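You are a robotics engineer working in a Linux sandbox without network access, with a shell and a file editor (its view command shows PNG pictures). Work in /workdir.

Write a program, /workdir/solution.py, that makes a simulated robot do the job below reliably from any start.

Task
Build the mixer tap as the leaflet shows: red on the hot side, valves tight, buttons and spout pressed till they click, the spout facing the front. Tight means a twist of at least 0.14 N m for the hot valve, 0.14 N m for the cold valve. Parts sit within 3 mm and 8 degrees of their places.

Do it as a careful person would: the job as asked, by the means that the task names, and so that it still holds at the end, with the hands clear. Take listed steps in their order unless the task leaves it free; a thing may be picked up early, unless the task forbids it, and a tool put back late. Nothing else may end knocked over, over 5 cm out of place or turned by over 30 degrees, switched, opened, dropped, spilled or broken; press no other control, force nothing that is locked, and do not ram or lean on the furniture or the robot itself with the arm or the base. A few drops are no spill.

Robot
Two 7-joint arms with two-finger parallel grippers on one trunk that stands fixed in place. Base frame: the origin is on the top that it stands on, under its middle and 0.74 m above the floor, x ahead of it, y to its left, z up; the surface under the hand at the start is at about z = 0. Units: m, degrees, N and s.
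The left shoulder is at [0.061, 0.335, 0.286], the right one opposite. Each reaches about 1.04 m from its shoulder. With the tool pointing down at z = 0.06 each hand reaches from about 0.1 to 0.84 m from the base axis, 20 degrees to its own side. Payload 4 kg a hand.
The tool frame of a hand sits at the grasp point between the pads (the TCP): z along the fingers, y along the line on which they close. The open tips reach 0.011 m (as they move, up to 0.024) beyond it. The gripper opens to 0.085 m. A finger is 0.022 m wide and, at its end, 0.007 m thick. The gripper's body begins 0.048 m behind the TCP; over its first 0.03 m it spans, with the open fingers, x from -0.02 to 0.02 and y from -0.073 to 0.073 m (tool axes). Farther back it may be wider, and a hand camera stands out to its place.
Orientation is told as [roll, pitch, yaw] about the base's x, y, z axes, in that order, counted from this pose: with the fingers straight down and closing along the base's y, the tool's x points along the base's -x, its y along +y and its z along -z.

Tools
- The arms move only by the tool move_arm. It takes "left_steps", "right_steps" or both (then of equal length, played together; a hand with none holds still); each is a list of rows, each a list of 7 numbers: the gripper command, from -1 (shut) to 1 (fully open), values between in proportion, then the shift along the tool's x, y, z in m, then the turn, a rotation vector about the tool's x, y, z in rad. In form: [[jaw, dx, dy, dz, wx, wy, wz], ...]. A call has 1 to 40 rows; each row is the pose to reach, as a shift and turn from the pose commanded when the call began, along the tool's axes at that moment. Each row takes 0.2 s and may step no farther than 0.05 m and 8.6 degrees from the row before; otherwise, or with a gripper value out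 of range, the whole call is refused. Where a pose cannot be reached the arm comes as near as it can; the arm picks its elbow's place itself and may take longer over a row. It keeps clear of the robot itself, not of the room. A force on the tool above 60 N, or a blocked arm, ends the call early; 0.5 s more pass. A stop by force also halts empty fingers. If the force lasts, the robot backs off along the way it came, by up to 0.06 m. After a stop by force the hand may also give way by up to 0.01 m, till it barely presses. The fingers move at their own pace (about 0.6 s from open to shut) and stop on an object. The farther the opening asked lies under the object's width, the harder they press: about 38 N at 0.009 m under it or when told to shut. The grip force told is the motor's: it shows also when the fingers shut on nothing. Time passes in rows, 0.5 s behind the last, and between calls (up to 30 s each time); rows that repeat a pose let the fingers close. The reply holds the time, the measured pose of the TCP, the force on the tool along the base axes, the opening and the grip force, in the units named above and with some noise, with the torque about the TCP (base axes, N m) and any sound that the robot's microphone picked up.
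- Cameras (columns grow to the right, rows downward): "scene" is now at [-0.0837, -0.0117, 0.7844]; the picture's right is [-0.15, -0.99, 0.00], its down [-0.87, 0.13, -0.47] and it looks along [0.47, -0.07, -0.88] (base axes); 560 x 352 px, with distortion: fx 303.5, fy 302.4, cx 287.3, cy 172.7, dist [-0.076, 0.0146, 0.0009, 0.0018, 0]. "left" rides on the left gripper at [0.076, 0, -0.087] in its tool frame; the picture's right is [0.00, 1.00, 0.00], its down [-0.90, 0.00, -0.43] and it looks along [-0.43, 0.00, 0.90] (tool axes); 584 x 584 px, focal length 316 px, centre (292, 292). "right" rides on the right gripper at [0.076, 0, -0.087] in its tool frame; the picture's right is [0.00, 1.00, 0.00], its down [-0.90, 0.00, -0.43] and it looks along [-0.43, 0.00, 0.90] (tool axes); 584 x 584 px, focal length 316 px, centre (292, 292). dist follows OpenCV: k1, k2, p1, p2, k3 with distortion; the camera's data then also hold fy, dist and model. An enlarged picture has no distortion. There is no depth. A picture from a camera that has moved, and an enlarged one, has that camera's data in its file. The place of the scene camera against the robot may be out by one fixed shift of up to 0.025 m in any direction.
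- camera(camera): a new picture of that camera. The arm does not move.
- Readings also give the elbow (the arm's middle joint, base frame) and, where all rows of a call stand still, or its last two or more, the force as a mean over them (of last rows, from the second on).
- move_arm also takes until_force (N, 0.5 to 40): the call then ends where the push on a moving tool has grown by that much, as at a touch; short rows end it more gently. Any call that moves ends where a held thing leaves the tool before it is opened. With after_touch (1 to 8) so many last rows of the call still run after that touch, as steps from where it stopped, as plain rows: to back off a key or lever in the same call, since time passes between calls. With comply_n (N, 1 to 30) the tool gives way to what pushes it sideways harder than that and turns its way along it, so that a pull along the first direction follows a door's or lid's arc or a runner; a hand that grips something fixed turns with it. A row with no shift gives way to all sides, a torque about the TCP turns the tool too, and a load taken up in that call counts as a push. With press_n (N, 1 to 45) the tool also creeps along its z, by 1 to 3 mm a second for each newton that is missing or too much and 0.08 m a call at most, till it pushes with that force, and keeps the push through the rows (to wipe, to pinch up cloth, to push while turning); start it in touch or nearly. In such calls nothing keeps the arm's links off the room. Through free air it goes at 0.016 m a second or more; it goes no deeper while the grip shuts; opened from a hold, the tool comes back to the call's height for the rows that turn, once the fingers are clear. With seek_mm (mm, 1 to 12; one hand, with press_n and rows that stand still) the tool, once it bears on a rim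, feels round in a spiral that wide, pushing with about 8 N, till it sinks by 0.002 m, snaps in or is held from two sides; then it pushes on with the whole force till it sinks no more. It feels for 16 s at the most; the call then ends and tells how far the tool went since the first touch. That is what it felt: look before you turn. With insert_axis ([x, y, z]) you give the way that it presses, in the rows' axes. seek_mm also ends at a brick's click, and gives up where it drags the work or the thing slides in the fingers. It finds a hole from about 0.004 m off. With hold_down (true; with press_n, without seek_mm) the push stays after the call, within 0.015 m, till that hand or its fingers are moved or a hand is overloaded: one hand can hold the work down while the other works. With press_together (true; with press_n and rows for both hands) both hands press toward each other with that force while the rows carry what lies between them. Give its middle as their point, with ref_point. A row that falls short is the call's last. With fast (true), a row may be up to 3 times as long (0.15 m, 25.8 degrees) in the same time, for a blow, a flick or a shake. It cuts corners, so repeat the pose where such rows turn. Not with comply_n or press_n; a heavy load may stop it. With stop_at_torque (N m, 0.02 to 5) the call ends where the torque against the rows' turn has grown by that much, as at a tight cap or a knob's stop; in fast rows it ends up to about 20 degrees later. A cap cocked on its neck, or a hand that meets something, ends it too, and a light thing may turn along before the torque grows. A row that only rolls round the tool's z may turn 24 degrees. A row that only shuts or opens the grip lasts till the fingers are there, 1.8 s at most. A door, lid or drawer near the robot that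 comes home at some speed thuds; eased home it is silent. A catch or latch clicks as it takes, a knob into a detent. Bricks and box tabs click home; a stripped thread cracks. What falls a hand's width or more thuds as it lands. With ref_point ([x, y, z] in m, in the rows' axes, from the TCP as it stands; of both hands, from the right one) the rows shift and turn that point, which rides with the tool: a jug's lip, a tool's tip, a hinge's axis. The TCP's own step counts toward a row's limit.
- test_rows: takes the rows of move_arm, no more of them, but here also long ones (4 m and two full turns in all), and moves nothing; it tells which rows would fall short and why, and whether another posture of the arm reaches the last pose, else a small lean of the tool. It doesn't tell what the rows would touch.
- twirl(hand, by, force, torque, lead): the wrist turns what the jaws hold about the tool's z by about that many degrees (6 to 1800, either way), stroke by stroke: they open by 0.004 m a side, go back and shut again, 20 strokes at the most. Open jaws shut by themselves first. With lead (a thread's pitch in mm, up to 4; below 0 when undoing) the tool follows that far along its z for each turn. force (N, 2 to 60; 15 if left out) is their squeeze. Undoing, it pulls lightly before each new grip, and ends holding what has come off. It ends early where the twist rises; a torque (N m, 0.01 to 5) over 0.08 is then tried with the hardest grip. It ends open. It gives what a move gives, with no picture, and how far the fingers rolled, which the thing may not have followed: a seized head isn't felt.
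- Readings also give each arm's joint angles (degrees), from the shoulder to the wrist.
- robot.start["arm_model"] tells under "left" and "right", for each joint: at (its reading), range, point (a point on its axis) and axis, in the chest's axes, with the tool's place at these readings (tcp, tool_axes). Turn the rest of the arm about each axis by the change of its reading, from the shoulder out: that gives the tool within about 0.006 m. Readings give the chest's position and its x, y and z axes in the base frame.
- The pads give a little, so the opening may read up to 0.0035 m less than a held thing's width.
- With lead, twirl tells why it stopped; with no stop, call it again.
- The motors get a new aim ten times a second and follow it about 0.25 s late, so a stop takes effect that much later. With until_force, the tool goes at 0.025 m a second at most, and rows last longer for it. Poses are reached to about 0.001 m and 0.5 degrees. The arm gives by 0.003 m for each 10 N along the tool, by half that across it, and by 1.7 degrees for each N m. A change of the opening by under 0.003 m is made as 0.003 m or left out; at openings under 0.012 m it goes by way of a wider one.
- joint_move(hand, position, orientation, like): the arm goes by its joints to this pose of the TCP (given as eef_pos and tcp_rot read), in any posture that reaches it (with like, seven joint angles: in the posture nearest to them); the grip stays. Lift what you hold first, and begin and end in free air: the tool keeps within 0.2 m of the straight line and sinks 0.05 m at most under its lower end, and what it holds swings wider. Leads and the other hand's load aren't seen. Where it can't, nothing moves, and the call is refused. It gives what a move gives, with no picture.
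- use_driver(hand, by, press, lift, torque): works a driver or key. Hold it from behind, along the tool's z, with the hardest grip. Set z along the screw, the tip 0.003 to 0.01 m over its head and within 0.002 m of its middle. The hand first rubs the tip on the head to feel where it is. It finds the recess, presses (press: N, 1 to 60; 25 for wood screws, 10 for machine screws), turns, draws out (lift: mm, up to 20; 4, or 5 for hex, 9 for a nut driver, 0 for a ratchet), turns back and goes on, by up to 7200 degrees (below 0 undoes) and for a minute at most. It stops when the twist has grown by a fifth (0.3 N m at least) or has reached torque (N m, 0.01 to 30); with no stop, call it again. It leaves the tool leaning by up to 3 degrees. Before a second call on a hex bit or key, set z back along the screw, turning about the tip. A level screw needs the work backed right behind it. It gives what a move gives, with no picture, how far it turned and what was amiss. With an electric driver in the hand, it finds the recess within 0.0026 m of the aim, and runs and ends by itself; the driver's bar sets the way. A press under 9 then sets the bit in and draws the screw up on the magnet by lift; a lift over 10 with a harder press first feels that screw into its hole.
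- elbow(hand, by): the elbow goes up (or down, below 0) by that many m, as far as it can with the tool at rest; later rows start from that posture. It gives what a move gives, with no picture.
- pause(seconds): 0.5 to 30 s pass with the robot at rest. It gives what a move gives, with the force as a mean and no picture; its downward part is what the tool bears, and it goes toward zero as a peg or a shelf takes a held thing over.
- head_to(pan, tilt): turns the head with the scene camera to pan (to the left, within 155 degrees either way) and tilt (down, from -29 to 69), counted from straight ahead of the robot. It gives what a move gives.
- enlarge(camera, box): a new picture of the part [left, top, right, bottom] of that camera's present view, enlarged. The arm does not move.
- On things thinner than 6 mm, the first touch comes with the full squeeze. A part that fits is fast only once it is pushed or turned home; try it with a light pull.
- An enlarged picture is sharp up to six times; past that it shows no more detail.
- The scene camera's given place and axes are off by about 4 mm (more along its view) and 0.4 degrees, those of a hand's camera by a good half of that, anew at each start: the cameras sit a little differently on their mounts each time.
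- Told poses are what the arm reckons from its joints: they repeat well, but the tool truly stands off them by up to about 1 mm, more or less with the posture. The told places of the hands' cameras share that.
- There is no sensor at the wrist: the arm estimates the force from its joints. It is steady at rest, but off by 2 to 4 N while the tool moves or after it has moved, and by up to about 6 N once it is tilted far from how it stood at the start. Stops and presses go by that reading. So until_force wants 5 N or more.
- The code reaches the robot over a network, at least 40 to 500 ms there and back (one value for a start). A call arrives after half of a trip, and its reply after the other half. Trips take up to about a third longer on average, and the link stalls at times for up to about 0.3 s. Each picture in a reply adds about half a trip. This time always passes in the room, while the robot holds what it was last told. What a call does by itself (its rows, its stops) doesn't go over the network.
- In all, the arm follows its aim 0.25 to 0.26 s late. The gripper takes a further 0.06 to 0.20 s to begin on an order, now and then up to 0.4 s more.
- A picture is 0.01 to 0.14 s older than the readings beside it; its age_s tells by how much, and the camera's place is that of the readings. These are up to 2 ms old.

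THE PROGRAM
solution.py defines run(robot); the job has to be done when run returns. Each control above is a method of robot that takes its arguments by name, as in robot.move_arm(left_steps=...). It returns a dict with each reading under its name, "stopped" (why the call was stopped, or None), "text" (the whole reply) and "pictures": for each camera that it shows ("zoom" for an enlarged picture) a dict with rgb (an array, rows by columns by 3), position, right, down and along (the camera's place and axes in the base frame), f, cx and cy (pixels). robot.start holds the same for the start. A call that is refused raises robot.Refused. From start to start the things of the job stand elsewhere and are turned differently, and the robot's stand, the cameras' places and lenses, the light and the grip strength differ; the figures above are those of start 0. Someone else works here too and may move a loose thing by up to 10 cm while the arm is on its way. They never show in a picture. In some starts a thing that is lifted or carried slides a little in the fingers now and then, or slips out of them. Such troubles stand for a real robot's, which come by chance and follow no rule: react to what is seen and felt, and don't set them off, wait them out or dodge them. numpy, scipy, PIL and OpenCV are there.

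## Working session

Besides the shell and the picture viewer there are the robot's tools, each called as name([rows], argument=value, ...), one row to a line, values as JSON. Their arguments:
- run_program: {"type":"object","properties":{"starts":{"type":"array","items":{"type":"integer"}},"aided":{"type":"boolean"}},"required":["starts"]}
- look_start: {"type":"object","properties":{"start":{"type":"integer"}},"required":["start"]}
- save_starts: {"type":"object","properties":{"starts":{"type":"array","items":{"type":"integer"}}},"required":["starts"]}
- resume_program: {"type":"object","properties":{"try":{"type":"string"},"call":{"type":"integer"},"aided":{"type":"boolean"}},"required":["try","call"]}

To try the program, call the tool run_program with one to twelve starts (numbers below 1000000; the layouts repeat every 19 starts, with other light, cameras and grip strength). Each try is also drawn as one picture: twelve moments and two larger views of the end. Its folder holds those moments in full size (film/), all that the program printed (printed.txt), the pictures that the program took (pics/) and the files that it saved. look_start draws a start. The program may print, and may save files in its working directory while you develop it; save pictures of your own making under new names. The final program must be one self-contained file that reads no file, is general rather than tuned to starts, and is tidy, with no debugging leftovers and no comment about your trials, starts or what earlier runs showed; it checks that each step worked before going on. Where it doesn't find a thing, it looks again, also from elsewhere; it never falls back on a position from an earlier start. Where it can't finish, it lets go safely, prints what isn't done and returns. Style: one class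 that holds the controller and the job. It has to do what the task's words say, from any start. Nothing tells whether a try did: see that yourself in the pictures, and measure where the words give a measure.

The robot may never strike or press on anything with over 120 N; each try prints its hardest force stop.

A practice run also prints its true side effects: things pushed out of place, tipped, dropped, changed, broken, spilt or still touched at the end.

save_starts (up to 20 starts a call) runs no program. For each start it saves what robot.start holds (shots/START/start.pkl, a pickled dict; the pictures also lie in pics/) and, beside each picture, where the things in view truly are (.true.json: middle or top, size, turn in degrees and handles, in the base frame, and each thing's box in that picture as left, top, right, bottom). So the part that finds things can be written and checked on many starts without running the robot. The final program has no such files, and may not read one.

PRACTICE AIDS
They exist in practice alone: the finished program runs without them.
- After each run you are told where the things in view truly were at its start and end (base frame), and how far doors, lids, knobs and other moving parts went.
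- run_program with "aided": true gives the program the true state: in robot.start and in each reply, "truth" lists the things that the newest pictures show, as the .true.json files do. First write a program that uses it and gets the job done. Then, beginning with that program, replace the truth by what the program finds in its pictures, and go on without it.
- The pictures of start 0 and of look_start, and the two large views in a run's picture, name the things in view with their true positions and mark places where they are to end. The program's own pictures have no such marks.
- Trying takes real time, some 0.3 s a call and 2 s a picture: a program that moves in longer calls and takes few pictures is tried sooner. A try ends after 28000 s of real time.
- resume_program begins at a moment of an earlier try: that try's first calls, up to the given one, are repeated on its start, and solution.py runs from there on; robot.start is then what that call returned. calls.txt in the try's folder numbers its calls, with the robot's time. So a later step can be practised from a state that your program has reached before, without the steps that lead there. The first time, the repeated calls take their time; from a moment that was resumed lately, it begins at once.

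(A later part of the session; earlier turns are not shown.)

```bash
cd /workdir && wc -l src/*.py && cat dev/mk.sh && cat src/p1.py
```

```text
  194 src/p1.py
  322 src/p2.py
  206 src/p3.py
  353 src/p4.py
  509 src/p5.py
 1584 total
#!/bin/bash
# mk.sh [tail]: builds solution.py, with an optional development tail
cd /workdir; cat src/p1.py src/p2.py src/p3.py src/p4.py src/p5.py > dev/full.py
if [ -n "$1" ]; then cat dev/full.py "$@" > solution.py; else cp dev/full.py solution.py; fi
python3 -m py_compile solution.py
"""Builds the mixer tap that the leaflet shows.

Parts are found by fitting their drawn edges to the pictures, taken with a grasp that is planned
for wherever they lie, and put home by sight and touch. Each one is looked at again before the
next step begins.

Poses are 4 x 4 matrices. Lengths are in m and angles in degrees; the drawings of parts are in mm.
A RuntimeError stands for a setback from which a step may start over.
"""
from contextlib import suppress
from itertools import dropwhile, product
from types import SimpleNamespace as Record

import cv2
import numpy as np
from numpy.linalg import inv, norm
from scipy import ndimage
from scipy.spatial.transform import Rotation


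# ---------------------------------------------------------------------------------- geometry

def unit(v):
    return v / (norm(v, axis=-1, keepdims=True) + 1e-12)


def shift(x=0.0, y=0.0, z=0.0):
    pose = np.eye(4)
    pose[:3, 3] = x, y, z
    return pose


def turn(axis, degrees):
    """The rotation, or the array of rotations, about the axis 'x', 'y' or 'z'."""
    angle = np.radians(degrees)
    i, j = {'x': (1, 2), 'y': (2, 0), 'z': (0, 1)}[axis]
    pose = np.zeros(np.shape(angle) + (4, 4)) + np.eye(4)
    pose[..., i, i] = pose[..., j, j] = np.cos(angle)
    pose[..., j, i], pose[..., i, j] = np.sin(angle), -np.sin(angle)
    return pose


CIRCLE = turn('z', np.arange(0, 360, 20))[:, :3, 0]


def as_pose(step):
    """The pose of a shift and a rotation vector (rad)."""
    pose = shift(*step[:3])
    pose[:3, :3] = cv2.Rodrigues(np.array(step[3:6], float))[0]
    return pose


def as_step(pose):
    return np.r_[pose[:3, 3], Rotation.from_matrix(pose[:3, :3]).as_rotvec()]


def apart(a, b):
    """The distance and the angle between two poses."""
    step = as_step(inv(a) @ b)
    return norm(step[:3]), np.degrees(norm(step[3:]))


def moved(pose, points):
    return np.atleast_2d(points) @ np.swapaxes(pose[..., :3, :3], -1, -2) + pose[..., None, :3, 3]


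def tilt_of(pose):
    return np.degrees(np.arccos(np.clip(pose[..., 2, 2], -1, 1)))


def heading_of(pose):
    return np.degrees(np.arctan2(pose[..., 1, 0] - pose[..., 0, 1], pose[..., 0, 0] + pose[..., 1, 1]))


def wrapped(degrees, period=360):
    return (degrees + period / 2) % period - period / 2


def cylinder_gaps(points, cylinders):
    """Distances from points to the nearest of some cylinders, each a row of end, end, radius."""
    middle, span = (cylinders[:, :3] + cylinders[:, 3:6]) / 2, cylinders[:, 3:6] - cylinders[:, :3]
    axis = unit(span)
    along = points @ axis.T - (middle * axis).sum(1)
    square = (points ** 2).sum(-1)[..., None] - 2 * points @ middle.T + (middle ** 2).sum(1)
    side = np.sqrt(np.maximum(square - along ** 2, 0)) - cylinders[:, 6]
    end = abs(along) - norm(span, axis=1) / 2
    outside = np.hypot(np.maximum(side, 0), np.maximum(end, 0))
    return (outside + np.minimum(np.maximum(side, end), 0)).min(-1, initial=1.0)


def moved_cylinders(pose, cylinders):
    return np.c_[moved(pose, cylinders[:, :3]), moved(pose, cylinders[:, 3:6]), cylinders[:, 6]]


# --------------------------------------------------------------------------------- the robot

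HANDS = {'left': 1, 'right': -1}
DOWN = turn('y', 180)
SHOULDER, UPPER_ARM, FOREARM, WRIST_TO_TCP = np.array([0.06, 0.33, 0.285]), 0.4208, 0.3143, 0.3095
JOINT_LOW = np.array([-160, -115, -160, 20, -160, -108, -163])
JOINT_HIGH = np.array([160, 115, 160, 139, 160, 108, 163])
SWIVELS = np.array([0, -15, 15, -32, 32, -55, 55])
FULLY_OPEN = 0.085
HAND_CAMERA = shift(0.0758, 0, -0.0866) @ turn('y', -25.51) @ turn('z', 90)
TRUNK = np.array([[0, 0, 0, -0.05, 0, 0.85, 0.07],
                  [0.06, 0.33, 0, 0.06, 0.33, 0.34, 0.06],
                  [0.06, -0.33, 0, 0.06, -0.33, 0.34, 0.06]])


def mirrored(hand, pose):
    """The right arm is the mirror image of the left one."""
    mirror = np.diag([1.0, HANDS[hand], 1.0, 1.0])
    return mirror @ pose @ mirror


def links(hand, joints):
    """The poses of shoulder, elbow, wrist and tool at these joint angles."""
    j = np.moveaxis(joints, -1, 0)
    shoulder = shift(*SHOULDER) @ turn('z', -j[0]) @ turn('y', j[1]) @ turn('z', j[2])
    elbow = shoulder @ shift(z=UPPER_ARM) @ turn('y', j[3])
    wrist = elbow @ shift(z=FOREARM) @ turn('z', j[4]) @ turn('y', j[5]) @ turn('z', j[6] + 180)
    return [mirrored(hand, link) for link in (shoulder, elbow, wrist, wrist @ shift(z=WRIST_TO_TCP))]


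def zyz_angles(pose):
    return np.stack([np.degrees(np.arctan2(pose[..., 1, 2], pose[..., 0, 2])), tilt_of(pose),
                     np.degrees(np.arctan2(pose[..., 2, 1], -pose[..., 2, 0]))], -1)


def postures(hand, tools):
    """For each tool pose, the joint angles of several postures and their strain (inf: no reach)."""
    tools = mirrored(hand, tools)[:, None]
    x, y, z = np.moveaxis(tools[..., :3, 3] - WRIST_TO_TCP * tools[..., :3, 2] - SHOULDER, -1, 0)
    cosine = (x * x + y * y + z * z - UPPER_ARM ** 2 - FOREARM ** 2) / (2 * UPPER_ARM * FOREARM)
    bend = np.arccos(np.clip(cosine, -1, 1))
    lead = np.arctan2(FOREARM * np.sin(bend), UPPER_ARM + FOREARM * np.cos(bend))
    upper = (turn('z', np.degrees(np.arctan2(y, x))) @ turn('y', np.degrees(np.arctan2(np.hypot(x, y), z)))
             @ turn('z', SWIVELS) @ turn('y', -np.degrees(lead)))
    bend = np.degrees(bend) + 0 * SWIVELS
    shoulder = zyz_angles(upper)
    shoulder = np.where(abs(shoulder[..., 2:]) > 90, shoulder * [1, -1, 1] + [180, 0, 180], shoulder)
    wrist = zyz_angles(np.swapaxes(upper @ turn('y', bend), -1, -2) @ tools) - [0, 0, 180]
    joints = np.concatenate([shoulder * [-1, 1, 1], bend[..., None], wrist], -1)
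    joints = wrapped(np.concatenate([joints, joints * [1, 1, 1, 1, 1, -1, 1] + [0, 0, 0, 0, 180, 0, 180]], 1))
    room = np.minimum(joints - JOINT_LOW, JOINT_HIGH - joints)
    strain = (0.4 * abs(np.tile(SWIVELS, 2)) + np.maximum([20, 20, 20, 5, 50, 15, 20] - room, 0).sum(-1)
              + 2 * np.maximum(18 - abs(joints[..., 5]), 0))
    return joints, np.where(room.min(-1) > 0, strain, np.inf)


def arm_spheres(hand, joints):
    """Spheres (centres, radii) round the upper arm and the forearm."""
    shoulder, elbow = links(hand, joints)[:2]
    marks = np.outer([0.5, 0.75, 1], [0, 0, 1])
    return np.concatenate([moved(shoulder, marks * UPPER_ARM), moved(elbow, marks * FOREARM)], -2), 0.075


def tip_reach(opening):
    """How far the fingertips stand beyond the TCP."""
    return 0.011 + (np.sqrt(0.057 ** 2 - (opening / 2 - 0.0049) ** 2) - 0.0428) * 13 / 14


def hand_spheres(opening, fingers=True):
    """Spheres (centres, radii) that make up the hand, in the tool frame."""
    half, tip = 500 * opening, 1000 * tip_reach(opening)
    balls = [(0, 0, -z, 50) for z in (180, 220, 265, 310)] + [(0, 0, -105, 43), (0, 0, -140, 45)]
    balls += [(0, y, -68, 21) for y in (-22, 0, 22)] + [(55, y, -145, 27) for y in (-25, 0, 25)]
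    balls += [(78, 0, -95, 24), (48, 0, -110, 24), (-40, 0, -90, 22)]
    for x, side in product((-7, 7), (-1, 1)):
        balls += [(x, side * (48 + half / 4), -62, 16), (x, side * (34 + half * 0.6), -44, 13),
                  (x, side * (half + 16), tip - 50, 12)]
    if fingers:
        for x, side in product((-1, 0, 1), (-1, 1)):
            balls += [(11 * x, side * (half + y), tip, 0) for y in (0, 7)]
            balls += [((11 - r) * x, side * (half + r), tip - back, r)
                      for back, r in ((4, 3.5), (11, 4), (19, 5), (28, 6.5), (38, 8.5))]
    balls = np.array(balls) / 1000
    return balls[:, :3], balls[:, 3]


def behind_fingers(points, opening):
    """Which of these points, in the hand camera's frame, the fingers hide."""
    half, tip = opening / 2, tip_reach(opening)
    eye = HAND_CAMERA[:3, 3]
    rays = points @ HAND_CAMERA[:3, :3].T + 1e-9
    rays[:, 1] = abs(rays[:, 1])
    hidden = np.zeros(len(points), bool)
    for low, high in (((-0.012, half - 0.0005, tip - 0.04), (0.012, half + 0.011, tip + 0.001)),
                      ((-0.021, half - 0.004, -0.07), (0.021, half + 0.035, tip - 0.036)),
                      ((-0.021, -0.001, -0.1), (0.021, 0.075, -0.046))):
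        a, b = (low - eye) / rays, (high - eye) / rays
        hidden |= np.minimum(a, b).max(1) < np.minimum(np.maximum(a, b).min(1), 1.02)
    return hidden
```

```bash
cd /workdir && cat src/p3.py
```

```text
# ------------------------------------------------------------------------ the tap and its bench
# The bench frame lies on the table under the middle of the tap body, with the front toward -x.
# A part's frame lies in the middle of its foot, with z up along its axis.

HERE = np.eye(4)
SEAT_SPAN = 0.076
BOARD_MIDDLE, BOARD_SIZE = 0.06, (0.26, 0.68)
SIDE_WALL, BACK_WALL, FRONT_EDGE = 0.595, 0.43, -0.365
LEAFLET_FOOT, LEAFLET_SLOPE, LEAFLET_WIDTH, LEAFLET_TOP = 0.205, 54, 0.42, 0.27
# Blocks that stand on the table, as middle x and y, half sizes and top: board, body, its plate, the spout's
# cradle, and the rests of washers and valves.
BLOCKS = np.array([(60, 0, 130, 340, 12), (0, 0, 45, 125, 38), (0, 0, 28, 104, 48),
                   (90.5, 94, 17, 4, 20), (90.5, 23, 17, 4, 20), (135, -34, 4, 17, 20),
                   (-25, 185, 10.5, 10.5, 21), (-25, -185, 10.5, 10.5, 21), (50, 185, 8, 8, 14.5), (50, -185, 8, 8, 14.5)]) / 1000


def upright(x, y, *steps):
    """Cylinders on one upright axis, each given as radius, foot and top in mm."""
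    return [(x, y, foot, x, y, top, radius) for radius, foot, top in steps]


BOSS_POSTS = np.array(upright(0, 0, (16, 0, 78)) + [
    post for y in (-76, 76) for post in upright(0, y, (18.3, 0, 66), (11, 0, 68.8))]) / 1000
POSTS = np.r_[BOSS_POSTS, np.array([
    post for side in (-1, 1) for post in upright(-25, 185 * side, (15, 0, 21), (11, 0, 25))
    + upright(50, 185 * side, (12.5, 0, 28.5)) + upright(60, 275 * side, (4, 0, 24))]) / 1000]

SEAT = [(8.5, 46, 0), (19, 46, 0), (19, 64.5), (17.5, 66), (11, 66, 0.7), (11, 68.3, 0.7), (10.5, 68.8, 0.7),
        (9, 68.8), (8.5, 68.3)]
SOCKET = [(8.5, 46, 0), (16, 46, 0), (16, 76.8), (14.8, 78), (9.7, 78), (8.5, 76.8)]
WASHER = [(12, 0.1, 0.3), (16.5, 0.1, 0.3), (17, 0.6), (17, 3.4), (16.5, 3.9, 0.5), (12, 3.9, 0.5), (11.5, 3.4),
          (11.5, 0.6)]
STEM = [(0, 34.7), (4, 34.7, 0.5), (4, 61.5, 0.5), (3, 63.2, 0.5), (0, 63.2)]
VALVE = [(0, 0), (6, 0, 0.5), (7, 1, 0.5), (7, 14.5, 0), (14.5, 14.5, 0), (14.9, 15.7), (14, 18, 0, 0), (14, 31.8, 1.5),
         (13.2, 34.7)] + STEM[1:]
COVER = [(20, 0), (24.6, 0, 0.5), (24.6, 3.7), (22.7, 5.5), (22.8, 35.2, 0), (22, 38.4, 0), (19.6, 41.9), (18.4, 42.6),
         (12.8, 47), (5.5, 47), (5.5, 44.3, 0.5), (20, 36, 0)]
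HUB = [(5.7, 0), (9.8, 0), (11, 1.2), (11, 16.8), (9.8, 18), (5.7, 18), (4.5, 16.8), (4.5, 1.2)]
SPOKE = [(0, 10), (4.2, 10, 0), (3.7, 19, 0), (5, 22, 0), (5.8, 24.5, 0), (4.6, 26.5, 0), (3.1, 28.2, 0.5), (0, 28.2)]
BUTTON = [(4.2, 0), (9.9, 0, 0.5), (10.5, 0.5), (10.5, 5.8), (9.7, 6.1, 0.7, 0), (9.7, 8, 0, 0), (10.5, 8.6),
          (10.5, 8.9), (8.2, 12), (0, 12), (0, 6), (4.2, 6, 0)]
RING = [(17, 0), (24, 0), (24, 7.7), (19.6, 14), (16.8, 14)]
RISER = [(0, 0), (6.6, 0), (7.6, 1), (7.6, 5), (7.6, 7), (7.6, 12), (7.6, 13.8), (7.6, 22, 0.5), (12.2, 22, 0.5),
         (13.2, 23), (13.2, 28.6), (12.2, 29.6), (9.4, 29.6, 0.5), (9.4, 134, 0), (0, 134)]
OUTLET = [(0, 0), (10.5, 0), (11.5, 1), (11.5, 19), (0, 19)]
BEND = [(0, -7.7), (9.4, -7.7, 0), (9.4, 7.7, 0), (0, 7.7)]

BOSSES = [(SOCKET, HERE), (SEAT, shift(y=SEAT_SPAN)), (SEAT, shift(y=-SEAT_SPAN))]
SPOKES = [(SPOKE, shift(z=0.0115) @ turn('z', a) @ turn('y', 90)) for a in (0, 90, 180, 270)]
ARC = [(BEND, shift(-0.0438, 0, 0.134) @ turn('y', -a) @ shift(0.0433)) for a in range(9, 180, 18)]
SPOUT = [(RISER, HERE), (OUTLET, shift(-0.0876, 0, 0.11))] + ARC

BODY = make_shape(BOSSES)
BENCH = make_shape(BOSSES, [[(x + dx * a, y + dy * b, top) for a, b in ((-1, -1), (1, -1), (1, 1), (-1, 1))]
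                            for x, y, dx, dy, top in 1000 * BLOCKS[:2]], gap=0.003)
DOTS = {side: np.array([(-35.6 + x, 91.5 * side + y, 38) for x, y in product((-2, 0, 2), repeat=2)]) / 1000
        for side in (-1, 1)}

LEANS = (0, 10, 20, 32, 45, 55, 65, 80, 90, 115, 125, 135)


def grips(spins, width, height, depths, leans=LEANS, shifts=(0,), cost=0):
    """Ways to hold a part, each with the tool's pose in the part's frame.

    The jaws close across the part's axis, at the given height and spin. The fingers lean from that
    axis, reach past it by one of the depths, and may be shifted sideways (all in mm).
    """
    return [Record(width=width / 1000, lean=lean,
                   cost=cost + 1.5 * min(abs(lean), 90) + 25 * depths.index(depth) + 3 * abs(aside),
                   tool=(turn('z', spin) @ shift(z=height / 1000) @ turn('y', lean) @ DOWN
                         @ shift(aside / 1000, 0, depth / 1000 - tip_reach(width / 1000))))
            for spin, lean, depth, aside in product(spins, sorted({*leans, *(-a for a in leans)}), depths, shifts)
            if lean or not aside]


def make_kind(name, pieces, solids, holds, onto, home, entry, tilts, lays, spins=(0,), tint=None, **traits):
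    """A kind of part.

    onto lists the profiles that show at its place, each with its height. home and entry are the
    heights of its foot when it is put there, and where it first meets the tap. It may be found resting
    at the tilts and spins given, and be laid down at the tilts in lays. tint lists radius and height of
    rings just over its red or blue.
    """
    shape = make_shape(pieces)
    size = norm(shape.hull - shape.middle, axis=1).max()
    cell = float(np.clip(size / 30, 0.0006, 0.002))
    rests = [turn('z', heading) @ turn('y', tilt) @ turn('z', spin) for tilt, spin in product(tilts, spins)
             for heading in np.linspace(0, 360, int(0.9 * np.sin(np.radians(tilt)) * size / cell + 1), False)]
    rings = tint and np.concatenate([radius * CIRCLE + [0, 0, z] for radius, z in tint]) / 1000
    traits = {'period': 15,        # a spin by this much makes no difference to it
              'aligned': False,    # whether it has to end square with the body
              'fastening': None,
              'travel': 0,         # how far its fastening draws it in
              'slack': 0.002,      # by how much its height on its place may seem to differ
              'play': 0.002,       # how far off the middle it still finds its way on
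              'stand_off': 0.05,   # how far behind a grasp the open hand is clear of it
              'colours': ('red', 'blue') if tint else (None, None), **traits}
    return Record(name=name, shape=shape, size=size, cell=cell, solids=np.array(solids) / 1000, grips=holds,
                  place=make_shape([(profile, shift(z=z / 1000)) for profile, z in onto]), home=home / 1000,
                  entry=entry / 1000, rests=np.array(rests), lays=lays, spins=spins, tint=rings, **traits)


ASIDE = (0, -6, 6)
KINDS = [
    make_kind('washer', [(WASHER, HERE)], upright(0, 0, (17, 0, 4)),
              grips([0], 34, 2, (2.2, 1.5, 0.8), LEANS[:4], ASIDE), [(SEAT, 0)], 66, 68.8,
              (0, 20, 40, 60), (0, 45), tint=[(14.5, 4.7)], colours=('red', 'red'), slack=0.0015, play=0.001),
    make_kind('valve', [(VALVE, HERE)], upright(0, 0, (8, 0, 15), (15.5, 14.5, 35), (4, 35, 63)),
              grips([0, 60, 120], 27.5, 26, (6, 3), LEANS[:9]), [(SEAT, 0), (WASHER, 66)], 61, 70,
              (0, 72, 90, 108), (90,), tint=[(9, 35.7), (14.5, 33.5)], period=90, fastening='thread', travel=0.0045),
    make_kind('cover', [(COVER, HERE)], upright(0, 0, (23.5, 0, 41), (17, 41, 47)),
              grips([0], 47, 28, (10, 5)), [(SEAT, 0), (VALVE, 56.5)], 48, 78,
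              (0, 15, 30, 45, 90, 180), (0, 90)),
    make_kind('handle', [(HUB, HERE)] + SPOKES,
              upright(0, 0, (11, 0, 18)) + [(-28.5, 0, 11.5, 28.5, 0, 11.5, 5.5), (0, -28.5, 11.5, 0, 28.5, 11.5, 5.5)],
              grips([45], 36, 11.5, (8.5, 5), (0, 10)) + grips([45], 38, 11.5, (8.5, 7), (20,))
              + grips([45], 41.5, 11.5, (9.5,), (32,), cost=30) + grips([0], 57, 11.5, (7, 4), LEANS, ASIDE, cost=30),
              [(COVER, 48), (STEM, 56.5)], 95, 119.5,
              (0, 15, 30, 45, 150, 180), (0, 35, 50, 65), range(0, 90, 15), period=90, aligned=True),
    make_kind('button', [(BUTTON, HERE)], upright(0, 0, (10.5, 0, 12)),
              grips([0], 21, 6, (4.2, 2.5), LEANS, ASIDE), [(HUB, 95), (STEM, 56.5)], 114, 119.5,
              (0, 25, 90, 180), (0, 35, 50, 90), tint=[(5, 12.7), (10.9, 9.5)], fastening='snap', slack=0.0025,
              play=0.0015),
    make_kind('ring', [(RING, HERE)], upright(0, 0, (24, 0, 14)),
              grips([0], 48, 6, (4, 2.5), LEANS, ASIDE), [(SOCKET, 0)], 48, 78,
              (0, 15, 30, 45, 160, 180), (0, 35, 50, 65), play=0.0015),
    make_kind('spout', SPOUT,
              upright(0, 0, (8, 0, 22), (13.5, 22, 30), (10, 30, 134)) + upright(-88, 0, (11.5, 110, 134))
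              + [(*1000 * moved(pose, np.array([[0, 0, -0.008], [0, 0, 0.008]])).ravel(), 10) for _, pose in ARC],
              [grip for off in (0, -15, 15, -30, 30)
               for grip in grips([off - 90, off + 90], 19.5, 83, (10, 6, 3), (32, 40, 50, 65, 90), cost=abs(off))],
              [(SOCKET, 0), (RING, 48)], 56.3, 78, (90,), (90,), (-90, 90), period=360, aligned=True,
              fastening='snap', slack=0.004, stand_off=0.08)]


def sides_of(kind):
    return (0,) if kind.name in ('ring', 'spout') else (1, -1)


def make_steps(hot_side):
    """The leaflet's steps in order. The sides of a pair take turns at coming first, which saves a change of hands."""
    steps, below = [], {}
    for number, kind in enumerate(KINDS):
        for side in sides_of(kind)[::(-1) ** number]:
            axis = shift(y=side * SEAT_SPAN)
            steps.append(Record(kind=kind, title={hot_side: 'hot ', -hot_side: 'cold ', 0: ''}[side] + kind.name,
                                tint=kind.colours[side != hot_side], axis=axis, below=below.get(side),
                                goals=axis @ shift(z=kind.home) @ turn('z', np.arange(0, 360, kind.period)),
                                part=None, fast=False, in_doubt=False, turnovers=0))
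            below[side] = steps[-1]
    return steps


def middle_of(kind, pose):
    return moved(pose, kind.shape.middle)[..., 0, :]


def solids_of(part):
    return moved_cylinders(part.pose, part.kind.solids)


def followed(kind, before, after):
    """The least motion that takes a part from one pose to another, given its symmetry."""
    period = kind.period if kind.aligned else 1e-3
    spin = heading_of(inv(before) @ after)
    return after @ turn('z', wrapped(spin, period) - spin) @ inv(before)


def favour(poses):
    """A head start for the poses in which parts rest most often: upright, or else lying or upside down."""
    tilt = tilt_of(poses)
    return 0.05 * (tilt < 8) + 0.04 * (abs(wrapped(tilt, 90)) < 8)


def varied_best(poses, scores, count):
    """The best few of some scored poses that are not alike."""
    chosen = []
    for i in np.argsort(-scores)[:12 * count]:
        if len(chosen) < count and all(poses[i, :3, 2] @ poses[j, :3, 2] < 0.97
                                       or norm(poses[i, :3, 3] - poses[j, :3, 3]) > 0.004 for j in chosen):
            chosen.append(i)
    return poses[chosen], scores[chosen]


def best_fit(kind, views, guesses, rise, tip, widths=FINE, floor=None):
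    """The pose of a resting part, fitted from the best of some guesses, and its support in the last view.

    rise and tip tell how far off its height and its tilt (rad) may be. A part that nearly stands
    upright is taken to do so, and to stand on the floor if it is near it.
    """
    def fitted(guess, height, tilt):
        new, supports = fit(kind.shape, views, guess, [0.006, 0.006, height, tilt, tilt, 0.2], widths)
        return Record(pose=new, seen=supports[-1], merit=np.mean(supports))

    best = max((fitted(guess, rise, tip) for guess in guesses), key=lambda found: found.merit + favour(found.pose))
    if tilt_of(best.pose) < 10:
        level = shift(*middle_of(kind, best.pose)) @ turn('z', heading_of(best.pose)) @ shift(*-kind.shape.middle)
        sink = floor(moved(level, kind.shape.hull)).max() - level[2, 3] if floor else np.inf
        if abs(sink) < 0.006:
            ray = middle_of(kind, level) - views[-1].camera[:3, 3]
            level, rise = shift(*sink * ray / ray[2]) @ level, 0.0003
        level = fitted(level, rise, 1e-6)
        if level.merit > best.merit - 0.05:
            best = level
    return best.pose, best.seen
```

```bash
cd /workdir && cat src/p4.py
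```

```text
# ----------------------------------------------------------------------------------- the job

TOUCH = 7            # N of push that count as a touch
TIGHT = 0.3          # N m: well over the twist asked for, as the wrist feels it only roughly
THREAD_PITCH = 1.5   # mm
STAND_OFF = 0.05     # how far the open hand waits behind a grasp
GAPS = (0.009, 0.004)  # by how much the fingers open wider than a part, with room and without
HOVER = 0.14         # the height at which a part waits over its place
CONVINCING = 0.42    # support from which a part counts as seen


class TapBuilder:
    """Drives the two arms and the cameras, and builds the tap with them."""

    def __init__(self, robot):
        self.robot = robot
        self.readings = robot.start
        self.lenses = robot.start['pictures']
        self.mounts = {camera: HERE for camera in ('scene', *HANDS)}
        self.drift = {hand: np.zeros(3) for hand in HANDS}
        self.jaws = {hand: FULLY_OPEN for hand in HANDS}
        self.parked = set()
        self.rest_joints = {}
        self.hand = 'left'
        self.held = None
        self.slipped = None
        self.clicked = False
        self.bench = None
        self.bench_for = {}
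        self.leaflet = 0.0
        self.hot_side = None
        self.parts = []
        self.false_leads = []
        self.lost_track = True

    # ---- controls and readings

    def call(self, control, **arguments):
        reply = getattr(self.robot, control)(**arguments)
        self.readings = {**self.readings, **reply}
        sounds = [line for line in reply['text'].splitlines() if line.startswith('heard')]
        self.clicked |= any('snap' in sound or 'click' in sound for sound in sounds)
        if self.held and ('left the tool' in (reply['stopped'] or '') or self.opening() < 0.003):
            self.slipped, self.held, self.lost_track = self.held.part, None, True
            raise RuntimeError('it slipped out of the fingers')
        return reply

    def tool(self, hand=None):
        """A hand's pose, reckoned so that it agrees with the told place of its camera."""
        hand = hand or self.hand
        pose = shift(*self.readings[hand + '_eef_pos'] + self.drift[hand])
        pose[:3, :3] = Rotation.from_euler('xyz', self.readings[hand + '_tcp_rot'], degrees=True).as_matrix()
        return pose @ DOWN

    def joints(self, hand=None):
        return np.array(self.readings[(hand or self.hand) + '_joint angles'], float)

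    def opening(self, hand=None):
        return self.readings[(hand or self.hand) + '_opening']

    def play(self, steps, **options):
        """Moves the working hand through these shifts and turns. Tells why it stopped, if it did."""
        jaw = float(np.clip(2 * self.jaws[self.hand] / FULLY_OPEN - 1, -1, 1))
        self.parked.discard(self.hand)
        rows = [[jaw, *map(float, step)] for step in steps]
        return self.call('move_arm', **{self.hand + '_steps': rows}, **options)['stopped']

    def set_jaws(self, opening):
        if abs(opening - self.jaws[self.hand]) > 0.001:
            self.jaws[self.hand] = opening
            self.play(np.zeros((1, 6)))

    def slide(self, goal, stride=0.03, rest=0, **options):
        """Moves the tool straight to a pose. Tells why it stopped, if it did."""
        way = as_step(inv(self.tool()) @ goal)
        count = int(min(max(norm(way[:3]) / stride, np.degrees(norm(way[3:])) / 7) + 1, 38))
        stopped = self.play([way * min(k / count, 1) for k in range(1, count + rest + 1)], **options)
        if not options and (stopped or apart(self.tool(), goal)[0] > 0.008):
            raise RuntimeError(f'the arm did not get there ({stopped})')
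        return stopped

    def feel(self, goal, force=TOUCH):
        """Creeps to a pose, or as far as a touch. Tells whether it touched."""
        return bool(self.slide(goal, 0.003, until_force=force))

    def creep_up(self, goal, backward, distances):
        """Creeps toward a pose by stages, each of which takes out the error of the last. Tells whether it touched."""
        return any(self.feel(shift(*distance * np.array(backward)) @ goal) for distance in distances)

    # ---- keeping clear of things

    def floor(self, points):
        """The height of what lies under these points: table, board or tap body."""
        local = moved(inv(self.bench), points)[..., None, :2]
        return ((abs(local - BLOCKS[:, :2]) < BLOCKS[:, 2:4]).all(-1) * BLOCKS[:, 4]).max(-1)

    def things(self, without=None):
        """Cylinders round the posts of the bench and round the parts."""
        return np.concatenate([moved_cylinders(self.bench, POSTS)]
                              + [solids_of(part) for part in self.parts if part is not without])

    def clearance(self, hand, centres, radii, without=None):
        """The least gap between a group of spheres (the last axis of groups) and anything around."""
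        other = 'left' if hand == 'right' else 'right'
        posture = self.joints(other) if hand == self.hand else self.rest_joints[other]
        shoulder, elbow, wrist, tool = (link[:3, 3] for link in links(other, posture))
        cylinders = np.r_[TRUNK, [np.r_[a + 0.05 * unit(a - b), b + 0.03 * unit(b - a), radius] for a, b, radius in
                                  ((shoulder, elbow, 0.06), (elbow, wrist, 0.06), (wrist, tool, 0.095))]]
        gaps = centres[..., 2]
        if self.bench is not None:
            cylinders = np.r_[cylinders, self.things(without)]
            x, y, z = np.moveaxis(moved(inv(self.bench), centres), -1, 0)
            slope = np.radians(LEAFLET_SLOPE)
            leaflet = np.maximum(np.maximum((LEAFLET_FOOT - x) * np.sin(slope) + z * np.cos(slope), z - LEAFLET_TOP),
                                 abs(y - self.leaflet) - LEAFLET_WIDTH / 2 - 0.02)
            gaps = np.min([z, SIDE_WALL - 0.01 - abs(y), BACK_WALL - 0.01 - x, leaflet] + [
                np.maximum(np.maximum(abs(x - bx) - dx, abs(y - by) - dy), z - top) for bx, by, dx, dy, top in BLOCKS], 0)
        points = centres.reshape(-1, 3)
        ends = cylinders[:, :6].reshape(-1, 2, 3)
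        near = ((ends.min(1) < points.max(0) + 0.18) & (ends.max(1) > points.min(0) - 0.18)).all(1)
        return (np.minimum(gaps, cylinder_gaps(centres, cylinders[near])) - radii).min(-1)

    def headroom(self, part, pose):
        """How far a part has to rise from this pose to be clear above its neighbours."""
        hull, things = moved(pose, part.kind.shape.hull), self.things(part)
        near = norm(things[:, None, 3:5] - hull[:, :2], axis=2).min(1) < 0.05 + things[:, 6]
        return max(np.max(things[near][:, [2, 5]], initial=0) - hull[:, 2].min() + 0.02, 0.04)

    def workable(self, hand, stations, without=None, least=0.0001):
        """Which of several courses the hand can follow, each through (tool poses, opening) stations.

        Gives the indices of these courses, and for each its joint angles at the first station and
        their strain, posture by posture.
        """
        index = np.flatnonzero(stations[0][0][:, 2, 2] < 0.1)
        for tools, opening in stations[::-1]:
            if len(index):
                centres, radii = hand_spheres(opening)
                index = index[self.clearance(hand, moved(tools[index], centres), radii, without) > least]
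        if not len(index):
            return index, np.zeros((0, 7)), np.zeros(0)
        joints, strain = map(np.array, zip(*(postures(hand, tools[index]) for tools, _ in stations)))
        strain = np.where(abs(joints - joints[0])[..., 4:].max((0, -1)) < 75, strain.max(0), np.inf)
        course, posture = np.nonzero(np.isfinite(strain))
        if len(course):
            free = self.clearance(hand, *arm_spheres(hand, joints[:, course, posture][[0, -1]])).min(0) > 0
            course, posture = course[free], posture[free]
        return index[course], joints[0, course, posture], strain[course, posture]

    def margin_on(self, route):
        """By how much a route through these joint angles keeps more clearance than it needs."""
        path = np.concatenate([np.linspace(a, b, int(abs(b - a).max() / 3) + 2) for a, b in zip(route, route[1:])])
        tools = links(self.hand, path)[3]
        tools[:, :3, 3] += np.linspace(self.tool()[:3, 3] - tools[0, :3, 3], 0, len(path))
        centres, radii = hand_spheres(self.opening())
        if self.held:
            load = moved(self.held.in_hand, self.held.part.kind.shape.hull)
            centres, radii = np.r_[centres, load], np.r_[radii, np.full(len(load), 0.003)]
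        gaps = np.minimum(self.clearance(self.hand, moved(tools, centres), radii, self.held and self.held.part),
                          self.clearance(self.hand, *arm_spheres(self.hand, path)) + 0.015)
        return gaps.min() - min(0.015, gaps[0] - 0.003, gaps[-1] - 0.003)

    def routes_to(self, goal):
        """Routes from the present joint angles to others: straight, raised at the ends, or with the arm swung up."""
        def nearest(tool, joints):
            options, strain = (a[0] for a in postures(self.hand, tool[None]))
            cost = abs(options - joints).max(1) + 0.2 * strain
            return [options[cost.argmin()]] if np.isfinite(cost.min()) else []

        def raised(joints, rise):
            return nearest(shift(z=rise) @ links(self.hand, joints)[3], joints) if rise else []

        start = self.joints()
        for first, last in sorted(product((0, 0.05, 0.1, 0.18), repeat=2), key=lambda r: sum(r) + 0.1 * all(r)):
            yield [start, *raised(start, first), *raised(goal, last), goal]
        for swing, rise in product((15, 30, 45), (0, 0.08)):
            first, last = [start, *raised(start, rise)], [*raised(goal, rise), goal]
            yield [*first, first[-1] - swing * np.eye(7)[1], last[0] - swing * np.eye(7)[1], *last]
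        yield [start, *raised(start, 0.1), *nearest(self.rest_pose(), goal), *raised(goal, 0.1), goal]

    def travel(self, tools, joints, costs):
        """Takes the working hand through free air to the handiest of some poses, each with its posture and cost.

        Gives the index of that pose.
        """
        turns = abs(joints - self.joints()).max(1)
        for i in np.argsort(turns + costs)[:16]:
            distance, angle = apart(self.tool(), tools[i])
            if distance < 0.02 and angle < 15 and turns[i] < 30:
                self.slide(tools[i], rest=1)
                return i
            for route in self.routes_to(joints[i]):
                if self.margin_on(route) >= 0:
                    self.follow(route, tools[i])
                    return i
        raise RuntimeError('there is no free way for the arm')

    def follow(self, route, tool):
        """Moves the arm by its joints along a route that ends at this tool pose."""
        stops = [q for a, b in zip(route, route[1:]) for q in np.linspace(a, b, int(abs(b - a).max() / 110) + 2)[1:]]
        self.parked.discard(self.hand)
        for stop in stops:
            pose = tool if stop is stops[-1] else links(self.hand, stop)[3]
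            orientation = Rotation.from_matrix((pose @ DOWN)[:3, :3]).as_euler('xyz', degrees=True)
            try:
                reply = self.call('joint_move', hand=self.hand, position=(pose[:3, 3] - self.drift[self.hand]).tolist(),
                                  orientation=orientation.tolist(), like=stop.tolist())
            except self.robot.Refused:
                self.slide(pose)
            else:
                if reply['stopped']:
                    raise RuntimeError(reply['stopped'])

    def reach(self, tools, costs=0):
        """Travels to the handiest of these tool poses."""
        index, joints, strain = self.workable(self.hand, [(tools, self.opening())])
        if not len(index):
            raise RuntimeError('that is out of reach')
        self.travel(tools[index], joints, strain + (np.zeros(len(tools)) + costs)[index])

    def rest_pose(self):
        side = HANDS[self.hand]
        return shift(0.38, 0.36 * side, 0.36) @ turn('z', 90 * side) @ DOWN

    def park(self, *hands):
        for hand in sorted(set(hands) - self.parked, key=lambda hand: hand != self.hand):
            self.hand = hand
            self.reach(self.rest_pose()[None])
            self.parked.add(hand)
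            self.rest_joints[hand] = self.joints()

    def work_with(self, hand):
        self.park(*set(HANDS) - {hand})
        self.hand = hand
        self.bench = self.bench_for.get(hand, self.bench)

    def hand_near(self, point):
        return 'left' if point[1] > self.bench[1, 3] / 2 else 'right'

    # ---- looking

    def enlarged(self, camera, box):
        picture = self.call('enlarge', camera=camera, box=[int(edge) for edge in box])['pictures']['zoom']
        told = np.eye(4)
        told[:3] = np.c_[picture['right'], picture['down'], picture['along'], picture['position']]
        if camera in HANDS:
            self.drift[camera] += (told - self.tool(camera) @ HAND_CAMERA)[:3, 3]
        return make_view(picture['rgb'], picture['f'], (picture['cx'], picture['cy']), told @ self.mounts[camera],
                         self.opening(camera) if camera in HANDS else None)

    def overview(self):
        return self.enlarged('scene', (0, 0, *self.lenses['scene']['rgb'].shape[1::-1]))

    def mosaic(self, camera, low, high, zoom):
        """A sharp view of the part of a camera's picture between two corners."""
        size = np.array(self.lenses[camera]['rgb'].shape[1::-1])
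        tile = size // zoom
        low = np.clip(low, 0, size - tile)
        last = np.clip(high - tile, low, size - tile)
        counts = np.ceil((last - low) / (tile - 12)).astype(int) + 1
        return stitched([self.enlarged(camera, (x, y, x + tile[0], y + tile[1]))
                         for x, y in product(*(np.linspace(*span).astype(int) for span in zip(low, last, counts)))])

    def box_round(self, point, radius):
        """The box in the working hand's picture round a point, or None if it is not well in view."""
        lens = self.lenses[self.hand]
        view = make_view(None, lens['f'], (lens['cx'], lens['cy']), self.tool() @ HAND_CAMERA)
        middle, size = project(view, point), min(lens['rgb'].shape[:2])
        half = int(np.clip(1.15 * radius * magnification(view, point), size / 12 + 1, size / 2))
        if (abs(middle - size / 2) > 0.45 * size).any():
            return None
        middle = np.clip(middle, half, size - half).astype(int)
        return np.r_[middle - half, middle + half]

    def close_up(self, point, radius):
        box = self.box_round(point, radius)
        if box is None:
            raise RuntimeError('it is out of the picture')
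        return self.enlarged(self.hand, box)

    def aim_at(self, point, radius, earlier=()):
        """Brings the hand camera to bear on a point, from another side than the earlier views."""
        ray = np.array([-0.22, 0, 0.975])
        tools, costs = [], []
        for yaw, pitch, roll, far in product(range(0, 360, 30), (-35, 0, 25), (-30, 0, 30), (0, 0.07)):
            tool = turn('z', yaw) @ turn('y', pitch) @ turn('x', roll) @ DOWN
            sight = tool[:3, :3] @ ray
            tool[:3, 3] = point - (0.14 + 1.4 * radius + far) * sight - tool[:3, :3] @ HAND_CAMERA[:3, 3]
            alike = max([sight @ unit(point - view.camera[:3, 3]) for view in earlier], default=0)
            tools.append(tool)
            costs.append(0.8 * (abs(pitch) + abs(roll)) + 400 * far + 2000 * max(alike - 0.87, 0))
        self.reach(np.array(tools), costs)
        self.call('pause', seconds=0.5)

    # ---- finding the bench

    def find_bench(self):
        """Finds the board, the body and the leaflet roughly, with the scene camera."""
        self.mounts['scene'] = HERE
        self.park(*HANDS)
        self.call('head_to', pan=0, tilt=62)
        self.call('pause', seconds=0.5)
        view = self.overview()
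        cell = 0.005
        grid = np.moveaxis(np.mgrid[-0.05:0.8:cell, -0.7:0.7:cell, 0.012:0.013][..., 0], 0, -1)
        wood = is_wood(sample(view.rgb, project(view, grid))).astype(float)
        inner, outer = (ndimage.uniform_filter(wood, (np.add(BOARD_SIZE, rim) / cell).astype(int)) for rim in (0, 0.06))
        x, y, _ = grid[np.unravel_index((outer - inner).argmax(), wood.shape)]
        guesses = shift(x, y) @ turn('z', np.arange(-20, 21, 2)) @ shift(-BOARD_MIDDLE)
        poses, scores = slide_over(BENCH, view, guesses, 0.04)
        pose, (seen,) = fit(BENCH, [view], poses[scores.argmax()], [0.02] * 3 + [0.003, 0.003, 0.03], (8, 5, 3, 2))
        if seen < 0.3:
            raise RuntimeError('the board is not to be seen')
        self.bench = shift(*pose[:2, 3]) @ turn('z', heading_of(pose))
        across = np.arange(-0.5, 0.5, cell)
        paper = ~is_wood(sample(view.rgb, project(view, moved(pose, np.c_[0 * across + 0.26, across, 0 * across + 0.02]))))
        self.leaflet = across[ndimage.uniform_filter1d(paper * 1.0, int(LEAFLET_WIDTH / cell), mode='constant').argmax()]
        return view, pose

    def calibrate(self, hand):
        """Finds how this hand's camera sits on its mount, and the body as this arm reckons it."""
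        self.work_with(hand)
        side, views = HANDS[hand], []
        self.mounts[hand] = HERE
        for y, z, yaw in ((0.06, 0.25, 90), (0.05, 0.16, 15), (0.07, 0.16, 165), (0, 0.25, 165)):
            self.reach((self.bench @ shift(0, side * y, z) @ turn('z', side * yaw) @ DOWN)[None])
            self.call('pause', seconds=0.5)
            middle = moved(self.bench, np.array([0, side * 0.035, 0.065]))[0]
            views.append(self.close_up(middle, 0.075 if views else 0.12))
            if len(views) == 1:
                (pose,), _ = slide_over(BODY, cropped(views[0], middle, 0.16, 0.001), self.bench[None], 0.04)
                self.bench, _ = fit(BODY, views, pose, [0.005, 0.005, 1e-4, 1e-5, 1e-5, 0.01], (3, 2, 1))

        def seen_pose(x, view):
            return inv(view.camera @ as_pose(x)) @ self.bench @ as_pose(np.r_[x[6:9], 0, 0, x[9]])

        x = align(BODY, views, seen_pose, [0.003] * 3 + [0.005] * 3 + [0.004, 0.004, 0.0005, 0.01], (3, 2, 1.5, 1, 0.6, 0.4))
        if min(support(BODY, view, seen_pose(x, view)) for view in views) < CONVINCING:
            raise RuntimeError('the tap body is not to be seen clearly')
        self.mounts[hand] = as_pose(x)
        self.bench = self.bench_for[hand] = self.bench @ as_pose(np.r_[x[6:9], 0, 0, x[9]])
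        hues = [hue_at(view, moved(self.bench, DOTS[side])) for view in views]
        if any(hues):
            self.hot_side = side if hues.count('red') > hues.count('blue') else -side

    def get_bearings(self):
        view, bench_in_view = self.find_bench()
        for hand in ('right', 'left'):
            self.calibrate(hand)
        if self.hot_side is None:
            raise RuntimeError('the red and blue dots are not to be seen')
        self.mounts['scene'] = inv(view.camera) @ self.bench @ inv(bench_in_view) @ view.camera
```

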